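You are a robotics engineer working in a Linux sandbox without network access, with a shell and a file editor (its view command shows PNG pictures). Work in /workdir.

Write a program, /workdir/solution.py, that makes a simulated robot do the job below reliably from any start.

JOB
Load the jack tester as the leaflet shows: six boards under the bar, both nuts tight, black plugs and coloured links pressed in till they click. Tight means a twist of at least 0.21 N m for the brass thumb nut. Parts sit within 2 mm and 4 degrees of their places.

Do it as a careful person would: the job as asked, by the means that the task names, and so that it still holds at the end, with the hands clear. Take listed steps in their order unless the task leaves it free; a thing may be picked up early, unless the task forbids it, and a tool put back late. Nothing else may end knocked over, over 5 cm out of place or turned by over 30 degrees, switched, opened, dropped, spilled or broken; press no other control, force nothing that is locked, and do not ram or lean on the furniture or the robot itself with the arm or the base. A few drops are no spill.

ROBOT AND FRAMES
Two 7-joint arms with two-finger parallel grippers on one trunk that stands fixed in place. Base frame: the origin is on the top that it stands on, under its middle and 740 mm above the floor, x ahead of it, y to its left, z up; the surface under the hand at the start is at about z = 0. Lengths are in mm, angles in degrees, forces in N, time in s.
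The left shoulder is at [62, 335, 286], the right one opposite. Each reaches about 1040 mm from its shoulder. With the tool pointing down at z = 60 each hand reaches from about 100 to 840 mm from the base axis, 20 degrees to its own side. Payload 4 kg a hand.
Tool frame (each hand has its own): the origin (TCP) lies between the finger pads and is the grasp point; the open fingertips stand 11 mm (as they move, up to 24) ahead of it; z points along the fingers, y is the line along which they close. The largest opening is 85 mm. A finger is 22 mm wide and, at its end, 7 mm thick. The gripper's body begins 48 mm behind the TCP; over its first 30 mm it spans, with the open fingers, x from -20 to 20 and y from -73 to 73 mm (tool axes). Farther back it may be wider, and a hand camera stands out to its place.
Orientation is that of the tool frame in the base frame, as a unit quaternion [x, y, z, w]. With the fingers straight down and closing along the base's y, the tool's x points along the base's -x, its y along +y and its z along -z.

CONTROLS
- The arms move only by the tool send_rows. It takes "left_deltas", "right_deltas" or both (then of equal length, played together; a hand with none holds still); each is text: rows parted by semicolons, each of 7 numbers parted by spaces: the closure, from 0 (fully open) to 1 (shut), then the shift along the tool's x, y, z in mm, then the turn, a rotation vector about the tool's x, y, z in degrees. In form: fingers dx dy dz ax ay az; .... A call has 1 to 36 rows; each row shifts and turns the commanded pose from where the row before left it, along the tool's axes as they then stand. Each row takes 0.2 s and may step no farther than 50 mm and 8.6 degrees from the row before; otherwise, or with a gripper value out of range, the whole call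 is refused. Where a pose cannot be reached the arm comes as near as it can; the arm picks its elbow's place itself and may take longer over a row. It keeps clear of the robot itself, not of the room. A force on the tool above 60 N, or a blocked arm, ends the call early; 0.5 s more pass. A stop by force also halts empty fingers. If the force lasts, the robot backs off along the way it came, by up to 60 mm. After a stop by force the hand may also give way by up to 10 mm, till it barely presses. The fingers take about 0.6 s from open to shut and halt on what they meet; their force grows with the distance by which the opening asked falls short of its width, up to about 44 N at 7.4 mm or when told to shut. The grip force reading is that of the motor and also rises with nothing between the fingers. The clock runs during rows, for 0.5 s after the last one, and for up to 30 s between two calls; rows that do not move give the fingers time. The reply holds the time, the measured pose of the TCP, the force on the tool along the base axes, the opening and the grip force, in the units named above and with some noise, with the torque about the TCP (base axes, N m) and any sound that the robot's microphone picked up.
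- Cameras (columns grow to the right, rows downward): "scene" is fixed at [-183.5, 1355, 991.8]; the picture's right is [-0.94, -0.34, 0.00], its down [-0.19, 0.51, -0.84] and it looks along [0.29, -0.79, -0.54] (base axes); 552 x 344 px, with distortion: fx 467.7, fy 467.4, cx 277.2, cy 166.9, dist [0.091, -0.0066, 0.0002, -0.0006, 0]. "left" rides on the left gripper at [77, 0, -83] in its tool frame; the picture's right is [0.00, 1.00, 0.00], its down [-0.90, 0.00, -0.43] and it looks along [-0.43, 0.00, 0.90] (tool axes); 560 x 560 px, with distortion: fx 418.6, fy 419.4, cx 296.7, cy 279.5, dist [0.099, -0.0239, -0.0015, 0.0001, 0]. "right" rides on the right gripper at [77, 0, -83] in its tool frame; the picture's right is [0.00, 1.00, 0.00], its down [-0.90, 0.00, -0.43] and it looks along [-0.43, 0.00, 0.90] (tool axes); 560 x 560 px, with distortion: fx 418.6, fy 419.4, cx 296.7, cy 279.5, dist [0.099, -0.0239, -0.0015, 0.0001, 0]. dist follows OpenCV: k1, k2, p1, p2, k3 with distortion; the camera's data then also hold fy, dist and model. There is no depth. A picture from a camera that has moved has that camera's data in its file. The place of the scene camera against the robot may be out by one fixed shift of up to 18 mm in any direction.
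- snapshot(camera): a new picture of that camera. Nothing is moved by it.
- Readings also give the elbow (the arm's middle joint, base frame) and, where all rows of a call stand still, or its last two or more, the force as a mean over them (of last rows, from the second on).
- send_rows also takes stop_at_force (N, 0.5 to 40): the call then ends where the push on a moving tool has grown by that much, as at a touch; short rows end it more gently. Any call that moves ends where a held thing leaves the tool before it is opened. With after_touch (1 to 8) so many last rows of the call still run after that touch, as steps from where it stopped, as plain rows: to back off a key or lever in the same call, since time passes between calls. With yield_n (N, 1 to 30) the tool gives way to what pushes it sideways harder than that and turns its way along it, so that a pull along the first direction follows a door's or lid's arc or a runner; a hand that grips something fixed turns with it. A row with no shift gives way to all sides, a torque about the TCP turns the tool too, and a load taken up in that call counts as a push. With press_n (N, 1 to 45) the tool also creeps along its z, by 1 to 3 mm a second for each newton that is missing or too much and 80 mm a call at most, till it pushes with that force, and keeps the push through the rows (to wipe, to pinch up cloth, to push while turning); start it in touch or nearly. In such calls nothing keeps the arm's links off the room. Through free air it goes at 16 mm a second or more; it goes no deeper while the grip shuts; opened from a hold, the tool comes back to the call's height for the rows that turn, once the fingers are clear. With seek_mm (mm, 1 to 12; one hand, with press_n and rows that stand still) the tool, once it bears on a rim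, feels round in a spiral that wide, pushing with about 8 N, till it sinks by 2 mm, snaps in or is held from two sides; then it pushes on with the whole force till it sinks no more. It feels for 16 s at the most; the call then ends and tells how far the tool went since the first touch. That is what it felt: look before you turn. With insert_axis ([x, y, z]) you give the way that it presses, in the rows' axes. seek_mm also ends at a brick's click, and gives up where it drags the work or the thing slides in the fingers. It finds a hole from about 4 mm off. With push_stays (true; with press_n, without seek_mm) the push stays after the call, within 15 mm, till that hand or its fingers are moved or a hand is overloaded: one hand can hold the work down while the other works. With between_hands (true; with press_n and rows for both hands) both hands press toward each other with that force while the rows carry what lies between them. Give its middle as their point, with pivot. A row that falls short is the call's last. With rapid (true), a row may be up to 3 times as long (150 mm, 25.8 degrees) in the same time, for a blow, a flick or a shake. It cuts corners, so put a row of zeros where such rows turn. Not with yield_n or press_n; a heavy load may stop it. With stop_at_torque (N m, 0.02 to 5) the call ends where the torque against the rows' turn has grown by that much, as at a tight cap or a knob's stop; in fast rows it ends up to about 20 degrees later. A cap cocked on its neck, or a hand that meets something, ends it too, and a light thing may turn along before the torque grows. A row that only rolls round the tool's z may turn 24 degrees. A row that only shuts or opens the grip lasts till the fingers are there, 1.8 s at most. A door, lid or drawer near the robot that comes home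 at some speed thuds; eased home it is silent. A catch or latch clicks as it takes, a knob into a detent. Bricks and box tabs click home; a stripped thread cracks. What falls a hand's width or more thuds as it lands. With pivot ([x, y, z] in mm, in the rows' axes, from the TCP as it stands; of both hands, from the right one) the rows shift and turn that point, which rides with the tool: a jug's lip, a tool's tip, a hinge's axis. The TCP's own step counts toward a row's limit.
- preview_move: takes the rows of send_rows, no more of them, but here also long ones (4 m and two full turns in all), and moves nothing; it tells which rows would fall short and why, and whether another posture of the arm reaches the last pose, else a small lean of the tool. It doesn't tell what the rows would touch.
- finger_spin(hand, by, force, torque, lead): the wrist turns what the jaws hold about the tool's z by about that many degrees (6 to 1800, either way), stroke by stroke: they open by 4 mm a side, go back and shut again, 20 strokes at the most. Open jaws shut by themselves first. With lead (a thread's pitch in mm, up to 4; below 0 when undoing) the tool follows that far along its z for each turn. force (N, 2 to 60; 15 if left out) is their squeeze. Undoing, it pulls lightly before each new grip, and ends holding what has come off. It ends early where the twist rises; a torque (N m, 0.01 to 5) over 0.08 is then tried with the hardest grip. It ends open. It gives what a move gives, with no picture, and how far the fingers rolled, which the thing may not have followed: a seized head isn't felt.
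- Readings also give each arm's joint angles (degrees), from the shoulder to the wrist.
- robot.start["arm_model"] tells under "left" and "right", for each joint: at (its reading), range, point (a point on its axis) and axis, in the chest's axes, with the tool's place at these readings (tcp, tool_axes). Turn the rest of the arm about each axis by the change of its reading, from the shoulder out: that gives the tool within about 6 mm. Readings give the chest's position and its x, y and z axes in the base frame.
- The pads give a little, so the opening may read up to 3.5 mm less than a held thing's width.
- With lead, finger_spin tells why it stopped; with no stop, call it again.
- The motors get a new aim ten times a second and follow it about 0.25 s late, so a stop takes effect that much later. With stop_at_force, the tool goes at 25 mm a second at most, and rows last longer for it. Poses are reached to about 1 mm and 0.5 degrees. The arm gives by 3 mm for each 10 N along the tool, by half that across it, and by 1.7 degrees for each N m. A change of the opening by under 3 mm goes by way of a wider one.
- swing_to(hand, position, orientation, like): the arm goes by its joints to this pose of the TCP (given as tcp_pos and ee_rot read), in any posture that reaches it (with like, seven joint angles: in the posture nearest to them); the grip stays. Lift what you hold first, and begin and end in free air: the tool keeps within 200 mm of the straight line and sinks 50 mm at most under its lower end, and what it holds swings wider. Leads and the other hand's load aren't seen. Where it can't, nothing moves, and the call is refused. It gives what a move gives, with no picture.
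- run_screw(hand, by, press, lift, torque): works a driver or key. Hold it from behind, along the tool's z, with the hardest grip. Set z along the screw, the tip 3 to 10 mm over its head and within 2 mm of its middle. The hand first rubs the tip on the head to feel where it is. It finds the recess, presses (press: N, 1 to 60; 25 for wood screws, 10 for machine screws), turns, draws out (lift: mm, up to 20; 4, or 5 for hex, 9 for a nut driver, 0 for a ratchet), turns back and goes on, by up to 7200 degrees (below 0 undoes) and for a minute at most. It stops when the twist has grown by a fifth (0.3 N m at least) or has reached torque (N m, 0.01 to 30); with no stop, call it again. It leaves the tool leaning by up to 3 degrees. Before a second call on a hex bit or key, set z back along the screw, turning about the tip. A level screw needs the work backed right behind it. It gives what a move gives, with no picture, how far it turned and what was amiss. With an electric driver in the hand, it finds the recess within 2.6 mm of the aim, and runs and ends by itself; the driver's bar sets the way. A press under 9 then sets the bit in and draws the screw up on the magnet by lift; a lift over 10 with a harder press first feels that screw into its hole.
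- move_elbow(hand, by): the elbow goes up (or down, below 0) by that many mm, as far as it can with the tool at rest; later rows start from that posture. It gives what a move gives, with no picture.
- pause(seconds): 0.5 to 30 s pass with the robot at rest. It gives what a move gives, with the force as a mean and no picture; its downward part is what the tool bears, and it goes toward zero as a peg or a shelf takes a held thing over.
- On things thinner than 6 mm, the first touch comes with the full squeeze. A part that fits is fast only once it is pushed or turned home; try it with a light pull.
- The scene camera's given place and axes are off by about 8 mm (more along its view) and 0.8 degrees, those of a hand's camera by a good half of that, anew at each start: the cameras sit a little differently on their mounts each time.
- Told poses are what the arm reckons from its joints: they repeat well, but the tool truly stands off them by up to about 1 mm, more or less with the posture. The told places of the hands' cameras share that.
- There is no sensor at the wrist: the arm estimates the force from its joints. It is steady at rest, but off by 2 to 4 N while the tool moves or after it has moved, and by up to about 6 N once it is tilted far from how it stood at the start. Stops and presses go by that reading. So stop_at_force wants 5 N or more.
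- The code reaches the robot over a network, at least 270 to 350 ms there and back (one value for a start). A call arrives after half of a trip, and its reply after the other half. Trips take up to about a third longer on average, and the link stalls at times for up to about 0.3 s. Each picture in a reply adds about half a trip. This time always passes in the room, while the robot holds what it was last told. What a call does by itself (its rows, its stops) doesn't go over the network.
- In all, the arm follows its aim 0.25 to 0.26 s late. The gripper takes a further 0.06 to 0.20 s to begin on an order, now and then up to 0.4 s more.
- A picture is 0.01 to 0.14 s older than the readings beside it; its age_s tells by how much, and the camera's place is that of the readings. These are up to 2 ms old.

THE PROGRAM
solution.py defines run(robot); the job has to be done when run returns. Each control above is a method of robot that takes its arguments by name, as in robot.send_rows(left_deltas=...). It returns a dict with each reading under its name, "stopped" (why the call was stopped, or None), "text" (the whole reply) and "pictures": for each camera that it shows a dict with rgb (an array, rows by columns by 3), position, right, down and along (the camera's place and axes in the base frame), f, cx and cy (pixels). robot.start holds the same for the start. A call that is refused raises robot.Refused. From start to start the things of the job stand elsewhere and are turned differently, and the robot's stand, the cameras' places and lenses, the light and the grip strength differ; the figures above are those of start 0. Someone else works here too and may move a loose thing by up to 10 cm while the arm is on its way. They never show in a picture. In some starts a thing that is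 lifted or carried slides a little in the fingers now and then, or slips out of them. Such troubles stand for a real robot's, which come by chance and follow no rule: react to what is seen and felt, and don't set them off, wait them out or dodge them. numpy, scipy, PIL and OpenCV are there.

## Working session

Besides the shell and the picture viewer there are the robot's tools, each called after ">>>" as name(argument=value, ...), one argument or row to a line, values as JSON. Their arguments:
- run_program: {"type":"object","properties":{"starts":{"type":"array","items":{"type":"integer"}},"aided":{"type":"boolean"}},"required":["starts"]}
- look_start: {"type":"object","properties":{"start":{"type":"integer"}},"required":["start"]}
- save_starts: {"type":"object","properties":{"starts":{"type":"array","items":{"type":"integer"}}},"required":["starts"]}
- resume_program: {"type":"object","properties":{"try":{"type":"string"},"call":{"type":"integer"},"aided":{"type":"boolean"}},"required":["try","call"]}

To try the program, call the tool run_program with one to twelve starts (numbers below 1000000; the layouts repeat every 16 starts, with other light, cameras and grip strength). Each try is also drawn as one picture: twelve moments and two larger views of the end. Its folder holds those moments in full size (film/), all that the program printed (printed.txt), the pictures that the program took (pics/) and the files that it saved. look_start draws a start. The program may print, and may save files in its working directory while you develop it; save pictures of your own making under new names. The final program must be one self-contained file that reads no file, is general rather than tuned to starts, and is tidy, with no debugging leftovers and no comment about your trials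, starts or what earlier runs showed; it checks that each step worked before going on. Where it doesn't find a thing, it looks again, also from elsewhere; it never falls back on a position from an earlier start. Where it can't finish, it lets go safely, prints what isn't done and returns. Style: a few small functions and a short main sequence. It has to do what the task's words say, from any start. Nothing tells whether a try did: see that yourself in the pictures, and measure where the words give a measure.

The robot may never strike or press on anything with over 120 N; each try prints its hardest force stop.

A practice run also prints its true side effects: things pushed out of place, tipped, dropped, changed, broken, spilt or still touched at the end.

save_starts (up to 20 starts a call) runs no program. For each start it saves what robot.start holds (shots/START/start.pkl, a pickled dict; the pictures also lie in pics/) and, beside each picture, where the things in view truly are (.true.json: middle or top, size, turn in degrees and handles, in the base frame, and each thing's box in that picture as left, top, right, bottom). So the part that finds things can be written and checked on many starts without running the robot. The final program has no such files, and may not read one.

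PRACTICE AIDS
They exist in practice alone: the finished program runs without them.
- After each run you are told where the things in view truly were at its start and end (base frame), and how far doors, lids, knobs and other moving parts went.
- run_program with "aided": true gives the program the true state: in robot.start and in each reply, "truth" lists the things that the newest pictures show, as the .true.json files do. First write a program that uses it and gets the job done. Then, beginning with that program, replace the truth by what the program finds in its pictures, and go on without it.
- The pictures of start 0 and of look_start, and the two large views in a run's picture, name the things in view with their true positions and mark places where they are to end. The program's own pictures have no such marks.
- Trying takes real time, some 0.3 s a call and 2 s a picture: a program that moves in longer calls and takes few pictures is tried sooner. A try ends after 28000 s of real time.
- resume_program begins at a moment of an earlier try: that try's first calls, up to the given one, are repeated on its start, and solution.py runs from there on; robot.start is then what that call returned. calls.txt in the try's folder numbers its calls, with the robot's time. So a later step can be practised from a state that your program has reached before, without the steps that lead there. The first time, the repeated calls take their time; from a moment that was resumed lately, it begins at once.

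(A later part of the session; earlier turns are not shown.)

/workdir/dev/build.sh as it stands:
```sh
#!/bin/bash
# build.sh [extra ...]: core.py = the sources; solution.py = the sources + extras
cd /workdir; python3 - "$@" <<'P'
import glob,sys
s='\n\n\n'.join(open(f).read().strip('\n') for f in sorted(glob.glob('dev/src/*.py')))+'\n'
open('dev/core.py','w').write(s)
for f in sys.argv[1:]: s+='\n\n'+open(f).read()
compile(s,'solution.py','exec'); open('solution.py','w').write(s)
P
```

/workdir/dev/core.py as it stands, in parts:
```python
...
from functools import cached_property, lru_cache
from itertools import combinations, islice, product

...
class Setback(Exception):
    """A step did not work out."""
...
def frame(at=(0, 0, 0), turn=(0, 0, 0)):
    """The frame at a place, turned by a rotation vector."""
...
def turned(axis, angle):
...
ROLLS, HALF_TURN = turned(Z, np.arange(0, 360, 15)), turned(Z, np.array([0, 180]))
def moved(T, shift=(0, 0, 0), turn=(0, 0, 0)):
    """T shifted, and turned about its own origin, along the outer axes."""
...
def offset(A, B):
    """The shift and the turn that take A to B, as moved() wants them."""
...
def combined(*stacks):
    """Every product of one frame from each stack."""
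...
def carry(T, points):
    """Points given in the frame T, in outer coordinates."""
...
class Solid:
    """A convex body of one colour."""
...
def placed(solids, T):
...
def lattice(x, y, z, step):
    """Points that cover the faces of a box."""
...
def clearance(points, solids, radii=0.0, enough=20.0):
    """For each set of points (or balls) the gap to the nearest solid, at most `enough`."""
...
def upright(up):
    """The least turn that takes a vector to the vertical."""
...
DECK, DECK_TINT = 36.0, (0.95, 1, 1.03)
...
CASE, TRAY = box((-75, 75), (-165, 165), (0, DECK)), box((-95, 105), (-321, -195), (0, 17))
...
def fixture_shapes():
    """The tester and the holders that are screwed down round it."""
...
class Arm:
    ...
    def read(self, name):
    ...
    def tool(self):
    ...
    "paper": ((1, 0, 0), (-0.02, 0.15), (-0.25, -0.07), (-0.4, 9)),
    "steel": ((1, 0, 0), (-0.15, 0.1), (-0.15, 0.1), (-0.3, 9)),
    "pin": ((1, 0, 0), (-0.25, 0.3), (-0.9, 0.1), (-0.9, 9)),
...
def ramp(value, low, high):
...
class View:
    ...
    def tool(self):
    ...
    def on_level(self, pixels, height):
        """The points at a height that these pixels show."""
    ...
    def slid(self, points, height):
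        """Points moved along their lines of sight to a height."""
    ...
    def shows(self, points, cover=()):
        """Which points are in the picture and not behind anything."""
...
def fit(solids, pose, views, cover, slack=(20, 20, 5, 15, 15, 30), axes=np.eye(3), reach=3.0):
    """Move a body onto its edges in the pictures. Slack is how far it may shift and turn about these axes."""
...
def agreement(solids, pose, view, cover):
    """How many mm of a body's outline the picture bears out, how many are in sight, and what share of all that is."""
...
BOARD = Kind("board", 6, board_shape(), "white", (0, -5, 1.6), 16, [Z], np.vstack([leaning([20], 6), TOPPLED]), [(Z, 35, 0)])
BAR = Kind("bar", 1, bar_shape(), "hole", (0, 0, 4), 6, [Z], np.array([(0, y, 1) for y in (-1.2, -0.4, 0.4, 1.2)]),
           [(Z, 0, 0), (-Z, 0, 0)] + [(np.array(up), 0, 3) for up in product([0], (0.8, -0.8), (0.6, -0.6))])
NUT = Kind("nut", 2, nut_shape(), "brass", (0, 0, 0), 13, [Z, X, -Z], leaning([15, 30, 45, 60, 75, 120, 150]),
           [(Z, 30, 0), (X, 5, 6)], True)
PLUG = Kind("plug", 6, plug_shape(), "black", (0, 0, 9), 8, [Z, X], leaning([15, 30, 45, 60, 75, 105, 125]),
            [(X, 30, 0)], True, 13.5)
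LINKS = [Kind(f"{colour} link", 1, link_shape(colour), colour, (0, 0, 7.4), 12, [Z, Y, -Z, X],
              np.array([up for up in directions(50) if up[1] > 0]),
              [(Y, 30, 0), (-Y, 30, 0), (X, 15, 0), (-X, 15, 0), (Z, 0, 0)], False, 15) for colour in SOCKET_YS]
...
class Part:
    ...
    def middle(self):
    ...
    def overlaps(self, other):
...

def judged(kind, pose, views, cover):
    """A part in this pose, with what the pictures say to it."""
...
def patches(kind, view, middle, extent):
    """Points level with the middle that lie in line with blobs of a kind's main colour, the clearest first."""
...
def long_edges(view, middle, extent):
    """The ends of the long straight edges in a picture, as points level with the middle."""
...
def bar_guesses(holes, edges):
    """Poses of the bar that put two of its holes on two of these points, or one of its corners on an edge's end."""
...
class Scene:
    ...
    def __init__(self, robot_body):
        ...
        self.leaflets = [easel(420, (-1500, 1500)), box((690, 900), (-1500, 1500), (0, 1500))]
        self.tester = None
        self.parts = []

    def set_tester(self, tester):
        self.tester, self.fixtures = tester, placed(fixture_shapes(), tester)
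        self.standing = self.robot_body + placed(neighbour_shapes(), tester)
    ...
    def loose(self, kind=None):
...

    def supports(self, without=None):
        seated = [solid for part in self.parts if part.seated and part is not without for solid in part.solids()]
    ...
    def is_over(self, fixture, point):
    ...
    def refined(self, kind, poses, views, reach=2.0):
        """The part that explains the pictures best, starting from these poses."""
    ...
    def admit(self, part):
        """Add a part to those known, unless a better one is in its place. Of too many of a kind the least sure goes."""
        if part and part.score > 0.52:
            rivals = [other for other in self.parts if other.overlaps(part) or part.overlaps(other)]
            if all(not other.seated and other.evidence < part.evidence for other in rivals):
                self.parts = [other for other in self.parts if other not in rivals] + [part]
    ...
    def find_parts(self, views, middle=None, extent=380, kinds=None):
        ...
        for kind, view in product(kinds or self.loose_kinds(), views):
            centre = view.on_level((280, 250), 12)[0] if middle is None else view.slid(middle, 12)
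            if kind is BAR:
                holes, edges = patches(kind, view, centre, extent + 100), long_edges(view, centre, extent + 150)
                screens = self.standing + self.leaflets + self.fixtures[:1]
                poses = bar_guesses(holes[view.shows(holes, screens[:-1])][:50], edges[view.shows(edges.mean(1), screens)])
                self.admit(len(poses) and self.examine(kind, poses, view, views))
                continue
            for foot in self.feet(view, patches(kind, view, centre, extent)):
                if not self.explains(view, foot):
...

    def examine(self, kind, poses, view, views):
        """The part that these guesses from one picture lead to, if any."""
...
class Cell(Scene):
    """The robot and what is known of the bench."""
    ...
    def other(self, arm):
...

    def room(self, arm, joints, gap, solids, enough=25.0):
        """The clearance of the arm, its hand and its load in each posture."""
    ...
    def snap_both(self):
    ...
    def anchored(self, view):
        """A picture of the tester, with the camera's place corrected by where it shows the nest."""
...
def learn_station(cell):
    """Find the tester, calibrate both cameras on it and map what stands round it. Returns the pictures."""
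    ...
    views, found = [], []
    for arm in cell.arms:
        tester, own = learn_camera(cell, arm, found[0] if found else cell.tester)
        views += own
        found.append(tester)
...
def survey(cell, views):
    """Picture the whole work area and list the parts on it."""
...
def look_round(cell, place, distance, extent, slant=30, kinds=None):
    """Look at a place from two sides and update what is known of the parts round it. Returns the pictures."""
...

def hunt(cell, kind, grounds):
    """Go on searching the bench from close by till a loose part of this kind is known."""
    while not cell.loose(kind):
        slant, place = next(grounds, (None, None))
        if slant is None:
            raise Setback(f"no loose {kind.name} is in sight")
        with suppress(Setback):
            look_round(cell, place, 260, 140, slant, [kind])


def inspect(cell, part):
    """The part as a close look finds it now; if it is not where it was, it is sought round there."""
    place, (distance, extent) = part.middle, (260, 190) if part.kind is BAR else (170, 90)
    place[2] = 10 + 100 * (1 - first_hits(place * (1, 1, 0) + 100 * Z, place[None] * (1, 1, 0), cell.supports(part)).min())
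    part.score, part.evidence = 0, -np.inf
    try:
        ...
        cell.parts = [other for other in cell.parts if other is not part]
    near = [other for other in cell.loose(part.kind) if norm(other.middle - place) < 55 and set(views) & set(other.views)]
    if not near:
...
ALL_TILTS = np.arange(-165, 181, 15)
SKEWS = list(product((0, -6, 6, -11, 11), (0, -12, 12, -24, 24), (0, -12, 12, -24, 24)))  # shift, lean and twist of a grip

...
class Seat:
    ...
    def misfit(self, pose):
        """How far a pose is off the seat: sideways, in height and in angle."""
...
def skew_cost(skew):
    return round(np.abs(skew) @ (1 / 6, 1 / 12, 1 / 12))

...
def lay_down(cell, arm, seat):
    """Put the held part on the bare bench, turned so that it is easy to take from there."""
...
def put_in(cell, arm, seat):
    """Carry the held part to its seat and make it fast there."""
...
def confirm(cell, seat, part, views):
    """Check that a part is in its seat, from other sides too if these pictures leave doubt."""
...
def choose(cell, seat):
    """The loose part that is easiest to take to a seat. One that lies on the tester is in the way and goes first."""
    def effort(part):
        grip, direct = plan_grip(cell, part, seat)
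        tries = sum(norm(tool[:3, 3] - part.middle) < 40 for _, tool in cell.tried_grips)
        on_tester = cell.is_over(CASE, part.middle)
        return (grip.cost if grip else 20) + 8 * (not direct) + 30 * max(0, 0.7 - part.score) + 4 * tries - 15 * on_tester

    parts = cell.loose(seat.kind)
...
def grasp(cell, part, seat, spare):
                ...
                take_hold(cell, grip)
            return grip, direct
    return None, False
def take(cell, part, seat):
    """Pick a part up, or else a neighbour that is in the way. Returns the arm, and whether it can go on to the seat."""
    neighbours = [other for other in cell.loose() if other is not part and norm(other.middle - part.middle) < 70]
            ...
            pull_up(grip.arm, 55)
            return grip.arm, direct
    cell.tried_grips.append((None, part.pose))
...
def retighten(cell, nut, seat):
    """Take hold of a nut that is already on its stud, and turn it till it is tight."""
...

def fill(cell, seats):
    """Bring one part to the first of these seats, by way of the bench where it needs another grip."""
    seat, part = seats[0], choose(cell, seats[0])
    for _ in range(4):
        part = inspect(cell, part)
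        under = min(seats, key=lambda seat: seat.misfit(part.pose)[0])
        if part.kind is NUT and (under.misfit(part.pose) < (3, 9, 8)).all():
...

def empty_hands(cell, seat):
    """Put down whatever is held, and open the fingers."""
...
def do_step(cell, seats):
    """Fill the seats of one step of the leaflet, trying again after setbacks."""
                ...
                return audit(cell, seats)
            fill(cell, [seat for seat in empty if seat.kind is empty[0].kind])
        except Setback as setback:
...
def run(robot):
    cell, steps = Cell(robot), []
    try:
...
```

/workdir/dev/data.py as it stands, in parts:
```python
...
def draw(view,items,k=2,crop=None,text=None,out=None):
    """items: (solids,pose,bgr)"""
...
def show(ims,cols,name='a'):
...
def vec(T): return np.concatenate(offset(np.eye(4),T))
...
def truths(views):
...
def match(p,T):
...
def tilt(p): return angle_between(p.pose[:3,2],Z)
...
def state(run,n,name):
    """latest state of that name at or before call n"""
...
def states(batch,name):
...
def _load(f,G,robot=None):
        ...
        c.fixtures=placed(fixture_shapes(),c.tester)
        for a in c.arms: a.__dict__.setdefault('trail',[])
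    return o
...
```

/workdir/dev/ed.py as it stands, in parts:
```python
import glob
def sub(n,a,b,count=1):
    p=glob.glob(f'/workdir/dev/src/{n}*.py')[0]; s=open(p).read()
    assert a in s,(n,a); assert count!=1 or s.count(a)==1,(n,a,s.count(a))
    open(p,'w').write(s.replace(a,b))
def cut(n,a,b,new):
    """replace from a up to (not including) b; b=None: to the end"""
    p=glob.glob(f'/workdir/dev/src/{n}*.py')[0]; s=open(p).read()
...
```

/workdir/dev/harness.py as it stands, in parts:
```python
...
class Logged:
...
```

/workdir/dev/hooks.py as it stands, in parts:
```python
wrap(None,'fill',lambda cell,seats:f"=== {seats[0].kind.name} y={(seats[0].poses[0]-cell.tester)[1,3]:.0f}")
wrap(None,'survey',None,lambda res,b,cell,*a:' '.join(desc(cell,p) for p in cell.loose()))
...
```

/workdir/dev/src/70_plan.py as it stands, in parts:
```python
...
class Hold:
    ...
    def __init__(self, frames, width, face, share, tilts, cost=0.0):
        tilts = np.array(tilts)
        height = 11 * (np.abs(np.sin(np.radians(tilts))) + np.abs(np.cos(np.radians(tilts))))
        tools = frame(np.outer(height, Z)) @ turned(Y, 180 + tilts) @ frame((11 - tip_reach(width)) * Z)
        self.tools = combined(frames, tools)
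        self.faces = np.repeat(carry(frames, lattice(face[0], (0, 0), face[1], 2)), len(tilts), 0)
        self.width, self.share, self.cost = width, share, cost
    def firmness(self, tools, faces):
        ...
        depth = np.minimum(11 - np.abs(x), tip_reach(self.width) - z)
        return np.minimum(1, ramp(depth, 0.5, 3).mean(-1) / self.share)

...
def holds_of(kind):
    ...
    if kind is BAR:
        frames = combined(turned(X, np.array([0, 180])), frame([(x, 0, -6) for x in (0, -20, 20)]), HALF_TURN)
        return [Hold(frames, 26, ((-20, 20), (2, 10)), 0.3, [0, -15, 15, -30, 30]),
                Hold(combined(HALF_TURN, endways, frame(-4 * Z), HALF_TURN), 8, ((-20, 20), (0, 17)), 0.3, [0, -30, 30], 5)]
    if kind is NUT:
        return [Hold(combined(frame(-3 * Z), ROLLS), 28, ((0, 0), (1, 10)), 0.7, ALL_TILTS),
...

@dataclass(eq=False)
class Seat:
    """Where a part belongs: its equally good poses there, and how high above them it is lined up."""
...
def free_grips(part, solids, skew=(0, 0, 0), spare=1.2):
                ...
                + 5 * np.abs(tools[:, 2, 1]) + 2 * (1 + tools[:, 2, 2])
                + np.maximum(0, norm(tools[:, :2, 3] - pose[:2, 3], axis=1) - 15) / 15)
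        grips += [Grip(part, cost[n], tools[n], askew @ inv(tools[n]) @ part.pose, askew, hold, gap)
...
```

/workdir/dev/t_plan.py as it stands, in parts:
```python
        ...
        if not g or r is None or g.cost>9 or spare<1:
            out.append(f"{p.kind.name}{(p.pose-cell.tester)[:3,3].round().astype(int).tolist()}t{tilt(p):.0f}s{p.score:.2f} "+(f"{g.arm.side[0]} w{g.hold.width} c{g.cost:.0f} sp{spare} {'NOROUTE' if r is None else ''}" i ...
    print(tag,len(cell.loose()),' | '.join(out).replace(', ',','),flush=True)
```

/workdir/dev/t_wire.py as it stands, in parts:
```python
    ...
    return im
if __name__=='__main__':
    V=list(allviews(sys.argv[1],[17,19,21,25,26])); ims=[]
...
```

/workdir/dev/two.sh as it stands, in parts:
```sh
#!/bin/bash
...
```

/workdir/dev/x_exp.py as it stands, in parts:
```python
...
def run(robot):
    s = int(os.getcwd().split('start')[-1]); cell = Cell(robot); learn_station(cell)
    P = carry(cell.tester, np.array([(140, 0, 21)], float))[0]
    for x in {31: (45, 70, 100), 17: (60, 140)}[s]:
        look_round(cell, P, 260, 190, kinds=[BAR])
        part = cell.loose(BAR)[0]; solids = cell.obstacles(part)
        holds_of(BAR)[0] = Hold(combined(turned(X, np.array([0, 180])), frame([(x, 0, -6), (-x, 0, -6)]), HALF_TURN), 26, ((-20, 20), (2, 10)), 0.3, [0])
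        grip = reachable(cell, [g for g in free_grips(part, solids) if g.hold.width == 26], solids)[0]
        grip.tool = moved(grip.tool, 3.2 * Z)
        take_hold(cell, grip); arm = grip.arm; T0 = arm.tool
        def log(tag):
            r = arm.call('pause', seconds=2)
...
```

```bash
cd /workdir/dev; cat > t_a.py <<'E'
from data import *
ims=[]
for n in (1105,1115,1120):
    cell,seat,part,views=state('015_start26',n,'is_seated')
    cover, views = cell.cover(part), [cell.anchored(view) for view in views]
    found = judged(part.kind, fit(part.kind.shape, part.pose, views, cover, (2, 2, 2, 3, 3, 5)), views, cover)
    print(n,found.score,seat.misfit(found.pose),np.concatenate(offset(part.pose,found.pose)),[np.round(agreement(PLUG.shape,found.pose,v,cover),1) for v in views], match(part,truths(views))[0])
    ims+=[draw(v,[(PLUG.shape,found.pose,(0,255,0))],4,(part.pose[:3,3],40),str(n),320) for v in views]
show([np.uint8(255*(i/255)**0.7) for i in ims],6)
E
python3 t_a.py
cat > t_seat.py <<'E'
"""scores and misfits of all is_seated checks"""
from data import *
R={}
for i,(tag,(cell,seat,part,views)) in enumerate(states(sys.argv[2],'is_seated')):
    if i%2!=int(sys.argv[1]): continue
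    cover, views = cell.cover(part), [cell.anchored(view) for view in views]
    found = judged(part.kind, fit(part.kind.shape, part.pose, views, cover, (2, 2, 2, 3, 3, 5)), views, cover)
    R.setdefault(part.kind.name.split()[-1],[]).append((tag,found.score,*seat.misfit(found.pose)))
for k,r in R.items():
    a=np.array([x[1:] for x in r]); print(k,len(a),'score',np.percentile(a[:,0],[0,5,50]),'misfit50',np.median(a[:,1:],0),'95',np.percentile(a[:,1:],95,0),[(x[0],np.round(x[1:],1).tolist()) for x in r if x[1]<=.4 or (np.array(x[2:])>=(1.5,1.9,4)).any()])
E
./two.sh t_seat.py 015
```

```text
1105 0.8660654220503091 [117.16  56.34  90.09] [ 0.39  0.29 -0.35  0.02  0.1  -0.71] [array([0., 0., 0.]), array([65.8, 67.3,  0.6])] {'name': 'black test plug', 'centre': [309.0, -182.0, 7.0], 'size': [13.0, 13.0, 43.0], 'yaw': -73.0, 'tilt': 90, 'foot_top_z': [-2.0, 16.0]}
1115 0.8078324943900473 [117.61  56.51  90.15] [-0.01 -0.2  -0.52  0.08  0.18 -0.6 ] [array([52.8, 54.3,  0.5]), array([ 9.9, 10.1,  0.1])] {'name': 'black test plug', 'centre': [309.0, -182.0, 7.0], 'size': [13.0, 13.0, 43.0], 'yaw': -73.0, 'tilt': 90, 'foot_top_z': [-2.0, 16.0]}
1120 0.5473593039337973 [117.15  55.85  89.98] [0.27 0.29 0.13 0.19 0.04 0.5 ] [array([ 53.6, 110.6,   0.9]), array([ 72.4, 119.6,   1. ])] {'name': 'black test plug', 'centre': [309.0, -182.0, 7.0], 'size': [13.0, 13.0, 43.0], 'yaw': -73.0, 'tilt': 90, 'foot_top_z': [-2.0, 16.0]}
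board 42 score [0.54 0.61 0.73] misfit50 [0.31 0.15 0.6 ] 95 [0.61 0.4  1.19] []
bar 10 score [0.47 0.49 0.56] misfit50 [0.47 0.17 0.26] 95 [0.6  0.26 0.71] []
nut 16 score [0.75 0.75 0.8 ] misfit50 [0.15 0.14 0.58] 95 [0.46 0.57 1.31] []
plug 33 score [0.81 0.82 0.92] misfit50 [0.38 0.51 0.51] 95 [0.71 0.69 1.01] [('26:1115', [0.8, 117.6, 56.5, 90.2])]
link 15 score [0.65 0.7  0.81] misfit50 [0.38 0.21 0.77] 95 [0.66 0.7  1.47] []
board 42 score [0.54 0.6  0.74] misfit50 [0.32 0.09 0.65] 95 [0.48 0.32 0.94] []
bar 10 score [0.43 0.46 0.55] misfit50 [0.39 0.12 0.32] 95 [0.68 0.31 0.91] []
nut 14 score [0.64 0.71 0.79] misfit50 [0.11 0.23 0.25] 95 [0.39 0.56 1.35] []
plug 35 score [0.55 0.85 0.92] misfit50 [0.39 0.54 0.63] 95 [35.62 17.29 27.95] [('26:1105', [0.9, 117.2, 56.3, 90.1]), ('26:1120', [0.5, 117.1, 55.9, 90.0])]
link 15 score [0.77 0.77 0.84] misfit50 [0.25 0.23 0.58] 95 [0.48 0.45 1.06] []
0 pictures
```

View /workdir/view/a.jpg

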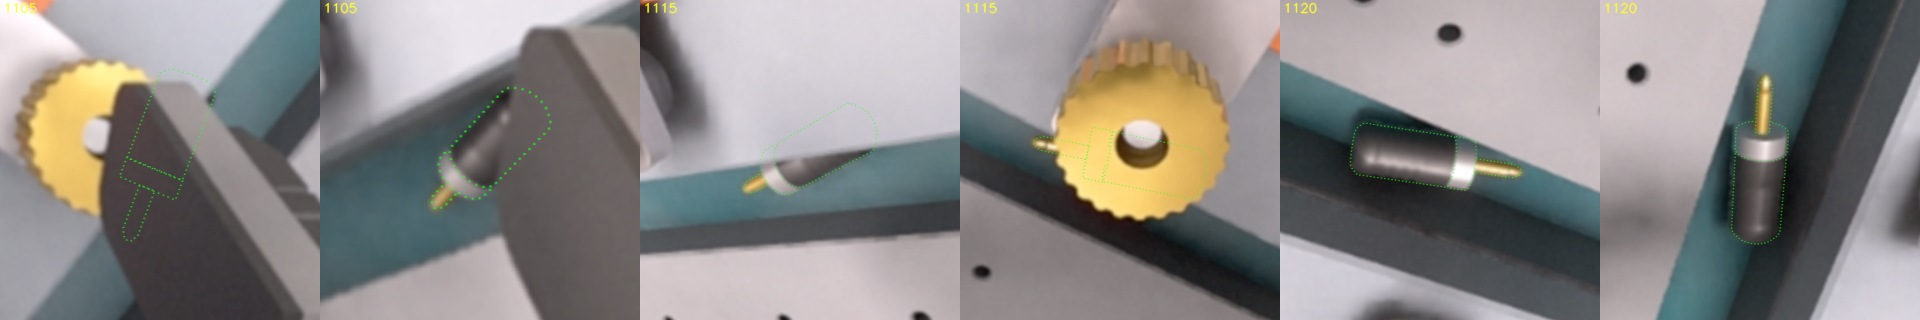

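```bash
cd /workdir/dev; cat > t_a.py <<'E'
from data import *
ims=[]
alt=[Solid(s.points,'pin' if s.colour=='hole' else s.colour) for s in BAR.shape]
alt2=[Solid(s.points,'pin' if s.colour=='steel' else s.colour) for s in BAR.shape if s.colour!='hole']
for tag,(cell,seat,part,views) in states('015','is_seated'):
    if part.kind is not BAR: continue
    cover, views = cell.cover(part), [cell.anchored(view) for view in views]
    o=[]
    for sh in (BAR.shape,alt,alt2):
        k=replace(BAR,shape=sh); f=judged(k,fit(sh,part.pose,views,cover,(2,2,2,3,3,5)),views,cover); o+=[f.score,*seat.misfit(f.pose)[:2]]
    print(tag,np.round(o,2))
    if len(ims)<3 and o[0]<.5: v=max(views,key=lambda v:agreement(sh,f.pose,v,cover)[1]); ims+=[draw(v,[(BAR.shape,f.pose,(0,255,0))],3,(part.pose[:3,3],70),tag,520)]
show(ims,3)
E
python3 t_a.py
```

```text
17:283 [0.52 0.27 0.19 0.62 0.24 0.2  0.64 0.46 0.25]
17:291 [0.43 0.36 0.01 0.57 0.37 0.01 0.49 0.61 0.14]
18:287 [0.54 0.42 0.01 0.66 0.37 0.08 0.79 0.26 0.25]
18:295 [0.56 0.46 0.21 0.75 0.44 0.23 0.75 0.5  0.47]
19:259 [0.59 0.35 0.03 0.7  0.37 0.04 0.68 0.27 0.03]
19:270 [0.55 0.36 0.25 0.69 0.36 0.28 0.62 0.34 0.3 ]
21:267 [0.5  0.48 0.13 0.58 0.5  0.18 0.7  0.51 0.24]
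21:275 [0.51 0.56 0.3  0.62 0.57 0.29 0.6  0.6  0.33]
22:268 [0.61 0.55 0.13 0.7  0.6  0.15 0.81 0.23 0.24]
22:276 [0.64 0.76 0.11 0.77 0.74 0.1  0.74 0.86 0.06]
25:280 [0.61 0.28 0.36 0.76 0.26 0.46 0.74 0.22 0.4 ]
25:286 [0.47 0.26 0.01 0.65 0.26 0.02 0.59 0.26 0.03]
26:328 [0.56 0.62 0.2  0.66 0.58 0.12 0.73 0.71 0.15]
26:336 [0.51 0.36 0.01 0.64 0.38 0.04 0.58 0.19 0.21]
28:277 [0.61 0.48 0.15 0.71 0.64 0.16 0.78 0.18 0.35]
28:285 [0.57 0.58 0.16 0.69 0.6  0.18 0.66 0.61 0.26]
29:278 [0.58 0.46 0.25 0.69 0.44 0.1  0.82 0.72 0.15]
29:288 [0.58 0.49 0.13 0.73 0.49 0.14 0.69 0.54 0.33]
31:278 [0.54 0.21 0.19 0.66 0.23 0.28 0.76 0.4  0.12]
31:286 [0.53 0.23 0.01 0.71 0.24 0.01 0.67 0.21 0.1 ]
```

View /workdir/view/a.jpg

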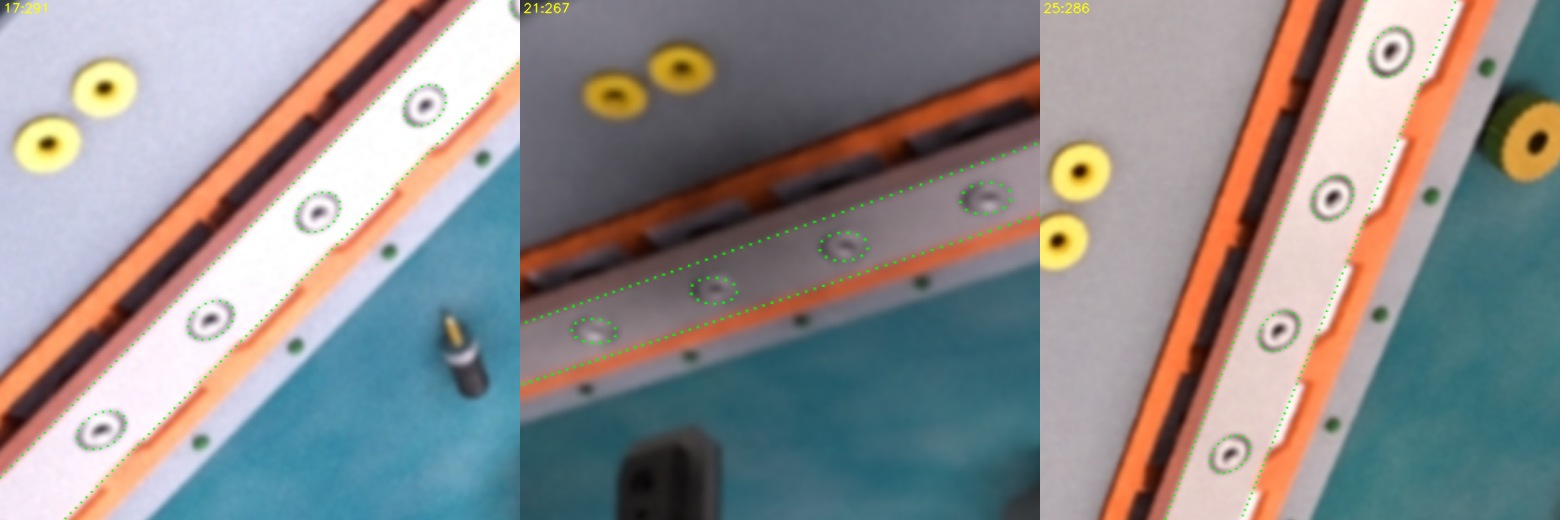

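```bash
cd /workdir/dev; cp -r src /tmp/src_bak3; python3 - <<'E'
from ed import *
sub(40,'"steel": ((1, 0, 0),','"steel": ((0.7, 0.3, 0.5),')
E
./build.sh dev/x_log.py; python3 t_a.py | cut -c1-24 | tr '\n' ' '; cat t_vis.py; time ./two.sh t_vis.py 015
```

```text
17:283 [0.65 0.32 0.16 0 17:291 [0.68 0.38 0.01 0 18:287 [0.64 0.43 0.08 0 18:295 [0.68 0.46 0.19 0 19:259 [0.7  0.29 0.06 0 19:270 [0.73 0.45 0.08 0 21:267 [0.62 0.57 0.15 0 21:275 [0.67 0.6  0.25 0 22:268 [0.72 0.5  0.19 0 22:276 [0.75 0.76 0.14 0 25:280 [0.69 0.33 0.39 0 25:286 [0.63 0.32 0.01 0 26:328 [0.67 0.64 0.1  0 26:336 [0.67 0.38 0.18 0 28:277 [0.73 0.45 0.15 0 28:285 [0.72 0.57 0.21 0 29:278 [0.65 0.43 0.26 0 29:288 [0.69 0.52 0.03 0 31:278 [0.7  0.33 0.32 0 31:286 [0.69 0.35 0.2  0 """t_vis.py k batch: first surveys vs truth"""
from data import *
cv2.setNumThreads(1)
k=int(sys.argv[1]); ims=[]
for d in sorted(glob.glob(f'../runs/{sys.argv[2]}_start*'))[k::2]:
    run=os.path.basename(d); fs=glob.glob(d+'/states/*_find_parts.pkl')
    if not fs: continue
    n=min(int(os.path.basename(f).split('_')[0]) for f in fs)
    cell,views=state(run,n,'find_parts')[:2]; cell.parts=[]; recal(cell,views); t0=time.process_time(); cell.find_parts(views); T=truths(views)
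    got=[match(p,T)[0] for p in cell.parts if match(p,T)[1]<12]
    miss=[t for t in T if not any(t is g for g in got)]; false=[p for p in cell.parts if match(p,T)[1]>=12]
    print(run,'%.0fs'%(time.process_time()-t0),len(T),'MISS',[(NAMES[t['name']],[int(x) for x in t['centre']]) for t in miss],'FALSE',[(p.kind.name,centre(p).round().astype(int).tolist(),round(float(p.score),2),len(p.views)) for p in false],'off',[(p.kind.name,round(match(p,T)[1])) for p in cell.parts if 3<match(p,T)[1]<12])
    for t in miss:
        c=np.array(t['centre']); vs=sorted([v for v in views if v.shows(c[None]+3*Z,cell.cover())[0]],key=lambda v:-v.scale(c))[:3]
        ims+=[draw(v,[(p.kind.shape,p.pose,(0,0,255)) for p in cell.parts if norm(p.middle-c)<50],2,(c,45),f"{run[9:]} {t['name'][:10]}",200) for v in vs]
pickle.dump(ims,open(f'/tmp/ims{k}.pkl','wb'))
015_start16 28s 18 MISS [('board', [272, 264, 15])] FALSE [('board', [457, 126, -2], 0.59, 2)] off []
015_start18 31s 17 MISS [] FALSE [('yellow link', [460, -297, 20], 1.0, 1)] off []
015_start21 37s 18 MISS [] FALSE [] off []
015_start25 33s 18 MISS [] FALSE [] off []
015_start27 33s 17 MISS [] FALSE [('blue link', [54, 83, 20], 0.83, 3)] off [('nut', 7), ('plug', 4)]
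015_start29 25s 17 MISS [('nut', [191, 120, 8])] FALSE [('blue link', [195, 188, 19], 0.68, 3)] off [('plug', 3)]
015_start17 33s 18 MISS [('board', [258, 270, 15]), ('blue link', [123, -186, 20])] FALSE [] off [('nut', 4)]
015_start19 33s 18 MISS [] FALSE [] off [('nut', 4), ('plug', 3)]
015_start22 39s 18 MISS [] FALSE [] off []
015_start26 34s 18 MISS [('plug', [354, -362, 6])] FALSE [('plug', [448, -112, 11], 0.58, 2)] off [('nut', 5)]
015_start28 32s 18 MISS [('plug', [-22, -316, 7])] FALSE [('plug', [248, -347, 11], 0.71, 1)] off []
015_start31 26s 18 MISS [] FALSE [] off []
14 picturesTraceback (most recent call last):
  File "/workdir/dev/t_a.py", line 13, in <module>
    show(ims,3)
    ~~~~^^^^^^^
  File "/workdir/dev/data.py", line 32, in show
    h=max(i.shape[0] for i in ims); w=max(i.shape[1] for i in ims)
ValueError: max() iterable argument is empty

real	3m26.388s
user	6m28.078s
sys	0m2.131s
```

```bash
cd /workdir/dev; python3 - <<'E'
from ed import *
s=open('src/70_plan.py').read()
i=s.index('@dataclass(eq=False)\nclass Seat'); j=s.index('@dataclass(eq=False)\nclass Grip')
seat=s[i:j]; open('src/70_plan.py','w').write(s[:i]+s[j:])
sub(50,'def judged(kind',seat+'def judged(kind')
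sub(50,'''        self.tester = None
        self.parts = []
''','''        self.tester = None
        self.parts, self.steps = [], []
''')
sub(50,"self.tester, self.fixtures = tester, placed(fixture_shapes(), tester)","self.tester, self.fixtures, self.steps = tester, placed(fixture_shapes(), tester), leaflet_steps(tester)")
sub(50,'''    def supports(self''','''    def seats_under(self, part, within):
        """The empty seats that a part is lined up with: sideways, in height and in angle."""
        return [seat for seats in self.steps for seat in seats
                if seat.kind is part.kind and not seat.part and (seat.misfit(part.pose) < within).all()]

    def supports(self''')
sub(50,'''        if part and part.score > 0.52:
            rivals = [other for other in self.parts if other.overlaps(part) or part.overlaps(other)]
''','''        if part and part.score > 0.52 and clearance(part.middle[None], self.leaflets) > 0:
            others = self.loose() if self.seats_under(part, (6, 20, 20)) else self.parts
            rivals = [other for other in others if other.overlaps(part) or part.overlaps(other)]
''')
cut(50,'''            centre = view.on_level((280''','''            for foot in self.feet''','''            centre = view.on_level((280, 250), 12)[0] if middle is None else view.slid(middle, 12)
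            if kind is BAR:
                for level in (12, DECK + 22):
                    self.find_bar(view, views, view.slid(centre, level), extent)
                continue
''')
sub(50,'''    def examine(self''','''    def find_bar(self, view, views, centre, extent):
        holes, edges = patches(BAR, view, centre, extent + 100), long_edges(view, centre, extent + 150)
        screens = self.standing + self.leaflets + self.fixtures[:1]
        poses = bar_guesses(holes[view.shows(holes, screens)][:50], edges[view.shows(edges.mean(1), screens)])
        self.admit(len(poses) and self.examine(BAR, poses, view, views))

    def examine(self''')
sub(65,'''    near = [other for other in cell.loose(part.kind)''','''    for seat in cell.seats_under(part, (20, 80, 180)):
        cell.admit(cell.refined(part.kind, moved(seat.poses[0], np.outer((0, 5, 10), Z)), views, 3))
    near = [other for other in cell.loose(part.kind)''')
cut(65,'def hunt(cell','def inspect','''def hunt(cell, kind, grounds):
    """Search on from close by till a loose part of this kind is known, and a little longer if it was often tried in vain."""
    for looks in count():
        known = cell.loose(kind)
        if known and (looks >= 4 or min(map(cell.tries, known)) < 3):
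            return
        slant, place = next(grounds, (None, None))
        if slant:
            with suppress(Setback):
                look_round(cell, place, 260, 140, slant, [kind])
        elif not known:
            raise Setback(f"no loose {kind.name} is in sight")


''')
sub(10,'import combinations, islice','import combinations, count, islice')
sub(60,'''    def room(self''','''    def tries(self, part):
        return sum(norm(tool[:3, 3] - part.middle) < 40 for _, tool in self.tried_grips)

    def room(self''')
sub(90,'''        tries = sum(norm(tool[:3, 3] - part.middle) < 40 for _, tool in cell.tried_grips)
        on_tester = cell.is_over(CASE, part.middle)
        return (grip.cost if grip else 20) + 8 * (not direct) + 30 * max(0, 0.7 - part.score) + 4 * tries - 15 * on_tester
''','''        doubt = 30 * max(0, 0.7 - part.score) + 4 * cell.tries(part)
        return (grip.cost if grip else 20) + 8 * (not direct) + doubt - 15 * cell.is_over(CASE, part.middle)
''')
cut(90,'''        under = min(seats''','def empty_hands','''        for under in cell.seats_under(part, (3, 9, 8) if part.kind is NUT else (1.2, 1.2, 2.5)):
            if part.kind is NUT:
                retighten(cell, part, under)
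            return confirm(cell, under, part, cell.snap_both())
        grip, direct = take(cell, part, seat)
        if direct:
            put_in(cell, grip.arm, seat)
            return confirm(cell, seat, grip.part, cell.snap_both())
        lay_down(cell, grip.arm, seat)


''')
sub(90,'''def fill(cell, seats):
    """Bring one part to the first of these seats, by way of the bench where it needs another grip."""
    seat, part = seats[0], choose(cell, seats[0])''','''def fill(cell, seat):
    """Bring a part to a seat, by way of the bench where it needs another grip."""
    part = choose(cell, seat)''')
sub(90,"fill(cell, [seat for seat in empty if seat.kind is empty[0].kind])","fill(cell, empty[0])")
sub(90,"Returns the arm, and whether it can go on to the seat.","Returns what plan_grip does.")
sub(90,"            return grip.arm, direct","            return grip, direct")
cut(90,'    cell, steps = Cell(robot), []','    for arm in cell.arms:\n        with suppress(Setback):\n            cell.park','''    cell = Cell(robot)
    try:
        survey(cell, learn_station(cell))
        for seats in cell.steps:
            do_step(cell, seats)
        print("The tester is loaded.")
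    except Setback as setback:
        missing = [seat.kind.name for seats in cell.steps for seat in seats if not seat.part]
        print(f"Not done, because {setback}:", ", ".join(missing) if cell.steps else "everything")
''')
# grips: both faces count; more places along the bar
sub(70,"lattice(face[0], (0, 0), face[1], 2)), len(tilts), 0)","np.vstack([face - width / 2 * Y, face + width / 2 * Y])), len(tilts), 0)")
sub(70,"        tilts = np.array(tilts)\n","        tilts, face = np.array(tilts), lattice(face[0], (0, 0), face[1], 2)\n")
sub(70,"return np.minimum(1, ramp(depth, 0.5, 3).mean(-1) / self.share)","return np.minimum(1, np.mean(np.split(ramp(depth, 0.5, 3), 2, -1), -1).min(0) / self.share)")
cut(70,"        frames = combined(turned(X, np.array([0, 180]))","    if kind is NUT",'''        middle, ends = (frame(np.outer(places, X)) for places in ((0, -20, 20, -40, 40), (-65, 65, -90, 90, -115, 115, -135, 135)))
        across = combined(turned(X, np.array([0, 180])), frame(-6 * Z), HALF_TURN)
        return [Hold(combined(middle, across), 26, ((-20, 20), (2, 10)), 0.3, [0, -15, 15, -30, 30]),
                Hold(combined(ends, across), 26, ((-20, 20), (2, 10)), 0.3, [0, -30, 30], 5),
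                Hold(combined(np.vstack([middle, ends]), HALF_TURN, endways, frame(-4 * Z), HALF_TURN), 8,
                     ((-20, 20), (0, 17)), 0.3, [0, -30, 30], 5)]
''')
sub(70,"axis=1) - 15) / 15)","axis=1) - 15) / 30)")
E
sed -i 's/lambda cell,seats:f"=== {seats\[0\].kind.name} y={(seats\[0\].poses/lambda cell,seat:f"=== {seat.kind.name} y={(seat.poses/' hooks.py
python3 - <<'E'
s=open('data.py').read()
s=s.replace("        for a in c.arms: a.__dict__","""        if not hasattr(c,'steps'):
            c.steps=leaflet_steps(c.tester)
            for p in c.parts:
                if p.seated: c.seats_under(p,(5,5,20))[0].part=p
        for a in c.arms: a.__dict__""")
open('data.py','w').write(s)
E
grep -n "count" src/*.py | grep -v "kind.count" | cut -c1-140; ./build.sh dev/x_log.py
cat > t_a.py <<'E'
from data import *
def rep(tag,cell,p,seat):
    cell.tried_grips=[]; t=time.time()
    for spare in (1.2,.2):
        g,d=plan_grip(cell,p,seat,4,spare)
        if g: break
    print(tag,p.kind.name,(p.pose-cell.tester)[:3,3].round(),f't{tilt(p):.0f}',g and f"{g.arm.side} w{g.hold.width} c{g.cost:.1f} sp{spare} direct{d} skew{vec(g.askew)[[3,5]]} z{g.tool[:3,2]} at{inv(g.in_hand)[:3,3]}",f'{time.time()-t:.0f}s')
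if __name__=='__main__':
  for r,n in (('015_start16',262),('015_start27',322),('015_start27',361),('014_start4',244),('014_start4',267),('014_start4',299),('015_start25',262),('015_start29',255),('015_start18',797),('015_start18',830),('015_start19',369),('015_start25',433),('015_start26',506),('015_start26',645),('015_start26',657),('015_start22',645),('015_start21',705)):
    rep(f'{r}:{n}',*state(r,n,'take'))
E
python3 t_a.py
```

```text
src/10_geometry.py:11:from itertools import combinations, count, islice, product
src/10_geometry.py:185:def directions(count):
src/10_geometry.py:187:    z, angle = 1 - (2 * np.arange(count) + 1) / count, np.arange(count) * np.pi * (3 - 5 ** 0.5)
src/30_arm.py:160:    count = int(max(norm(shift) / step, norm(turn) / 8.4)) + 1
src/30_arm.py:161:    share = np.linspace(0, 1, count + 1)[:, None]
src/30_arm.py:230:    def still(self, count):
src/30_arm.py:231:        return np.tile([self.fingers, 0, 0, 0, 0, 0, 0], (count, 1))
src/45_fit.py:12:    count = max(6, round(run[-1] / spacing))
src/45_fit.py:13:    share, n = np.modf(np.interp((np.arange(count) + 0.5) * run[-1] / count, run, np.arange(len(run))))
src/50_parts.py:7:    count: int
src/50_parts.py:147:    def likeliest(poses, count):
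src/50_parts.py:148:        return poses[np.argsort(-sum(rough_scores(kind, poses, view, 2.5) for view in views))[:count]]
src/65_look.py:91:    for looks in count():
src/80_handle.py:3:TWIST_ASKED, TWIST_ENOUGH = 0.29, 0.24  # N m; a nut counts as tight from 0.21 on
015_start16:262 bar [171. -54.   8.] t11 left w26 c6.2 sp1.2 directTrue skew[ 12. -12.] z[ 0.07 -0.46 -0.89] at[-26.47  -0.14  21.65] 1s
015_start27:322 bar [ 170. -162.    8.] t15 left w26 c10.1 sp1.2 directFalse skew[-12.   0.] z[-0.05  0.   -1.  ] at[90.   -0.19 18.74] 1s
015_start27:361 bar [ 175. -161.    3.] t0 right w26 c9.1 sp1.2 directFalse skew[0. 0.] z[-0. -0. -1.] at[-90.01   0.    21.71] 0s
014_start4:244 bar [168. -55.  12.] t47 left w8 c10.7 sp1.2 directFalse skew[-24.   0.] z[ 0.32 -0.01 -0.95] at[  0.   -24.27   1.81] 1s
014_start4:267 bar [161. -58.  10.] t44 left w8 c11.4 sp1.2 directFalse skew[-24.   0.] z[ 0.38 -0.01 -0.92] at[ 0.02 27.94  3.44] 2s
014_start4:299 bar [154. -59.  16.] t32 left w26 c6.3 sp1.2 directTrue skew[12.  0.] z[-0.29 -0.29 -0.91] at[-43.32   0.    19.86] 0s
015_start25:262 bar [148. 215.  14.] t4 right w26 c0.5 sp1.2 directTrue skew[0. 0.] z[-0.01 -0.07 -1.  ] at[ 0.   -0.   17.82] 0s
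015_start29:255 bar [140.  -1.  21.] t0 left w26 c0.8 sp1.2 directTrue skew[0. 0.] z[-0.   -0.26 -0.97] at[-3.32  0.   19.86] 0s
015_start18:797 red link [  93. -169.    6.] t90 right w33 c9.1 sp1.2 directFalse skew[  0. -24.] z[-0. -0. -1.] at[-0.   18.03 -0.  ] 1s
015_start18:830 red link [  93. -172.    7.] t90 right w33 c6.4 sp1.2 directFalse skew[  0. -12.] z[ 0. -0. -1.] at[-0.   18.04 -0.  ] 0s
015_start19:369 plug [ -52. -182.   18.] t36 right w13 c2.9 sp1.2 directTrue skew[0. 0.] z[-0.  -0.1 -1. ] at[12.63  0.52 19.64] 0s
015_start25:433 plug [  61. -182.   18.] t36 right w13 c2.6 sp1.2 directTrue skew[0. 0.] z[ 0.   -0.1  -0.99] at[12.21  2.4  19.36] 0s
015_start26:506 plug [  33. -181.   18.] t36 right w13 c3.0 sp1.2 directTrue skew[0. 0.] z[ 0.  -0.1 -1. ] at[11.65 -1.99 18.5 ] 0s
015_start26:645 plug [  -6. -177.    6.] t90 None 5s
015_start26:657 plug [  40. -358.    7.] t90 None 4s
015_start22:645 plug [  47. -331.    7.] t90 right w43 c9.2 sp1.2 directFalse skew[0. 0.] z[ 0.  0. -1.] at[17.42  5.03  0.  ] 0s
015_start21:705 yellow link [  10. -183.   19.] t0 right w33 c3.9 sp1.2 directTrue skew[0. 0.] z[-0.16  0.47 -0.87] at[ 0.    6.14 34.67] 0s
```

```bash
cd /workdir/dev; python3 - <<'E'
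from ed import *
sub(70,"SKEWS = list(product((0, -6, 6, -11, 11), (0, -12, 12, -24, 24), (0, -12, 12, -24, 24)))","SKEWS = list(product(range(-12, 13, 3), range(-24, 25, 12), range(-30, 31, 6)))")
sub(70,"    return round(np.abs(skew) @ (1 / 6, 1 / 12, 1 / 12))","    return np.ceil(np.abs(skew) @ (2, 1, 1) / 12)")
E
./build.sh dev/x_log.py; cat > t_mc.py <<'E'
"""grips for parts lying against walls"""
from t_a import *
k=int(sys.argv[1]); rng=np.random.default_rng(k); cell=state('015_start19',556,'take')[0]; cell.parts=[p for p in cell.parts if p.seated]
S={s.kind:s for st in cell.steps for s in st}
if k==0:
    for n in (645,657): rep(n,*state('015_start26',n,'take'))
for kind,up in ((PLUG,X),(LINKS[0],Y),(NUT,Z),(BOARD,Z)):
    bad=0; N=int(sys.argv[2]); t0=time.time()
    for i in range(N):
        while True:
            T=turned(Z,rng.uniform(0,360))@upright(up); T[2,3]=-carry(T,kind.points)[:,2].min()
            T=cell.tester@frame((rng.uniform(-130,200),rng.uniform(-400,-100),0))@T
            if 0<clearance(carry(T,kind.points),cell.cover()[1:])<1.5: break
        p=Part(kind,T); cell.tried_grips=[]
        for spare in (1.2,.2):
            g,d=plan_grip(cell,p,S[kind],4,spare)
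            if g: break
        if not g: bad+=1; print('  ',kind.name,(T-cell.tester)[:2,3].round(),T[:2,2])
    print(kind.name,bad,'/',N,f'{(time.time()-t0)/N:.1f}s',flush=True)
E
time ./two.sh t_mc.py 20
```

```text
645 plug [  -6. -177.    6.] t90 right w43 c11.6 sp1.2 directFalse skew[ 0. 18.] z[-0. -0. -1.] at[17.09  3.13  0.  ] 6s
657 plug [  40. -358.    7.] t90 right w43 c10.6 sp1.2 directFalse skew[0. 0.] z[-0. -0. -1.] at[16.84 -9.49  0.  ] 2s
   plug [ 186. -133.] [1.   0.03]
plug 1 / 20 2.1s
blue link 0 / 20 0.6s
nut 0 / 20 0.1s
board 0 / 20 0.3s
plug 0 / 20 0.9s
   blue link [ 194. -150.] [-0.81  0.58]
   blue link [  93. -162.] [0.17 0.99]
blue link 2 / 20 1.1s
nut 0 / 20 0.1s
board 0 / 20 0.2s
0 pictures
real	1m9.547s
user	1m41.309s
sys	0m9.922s
```

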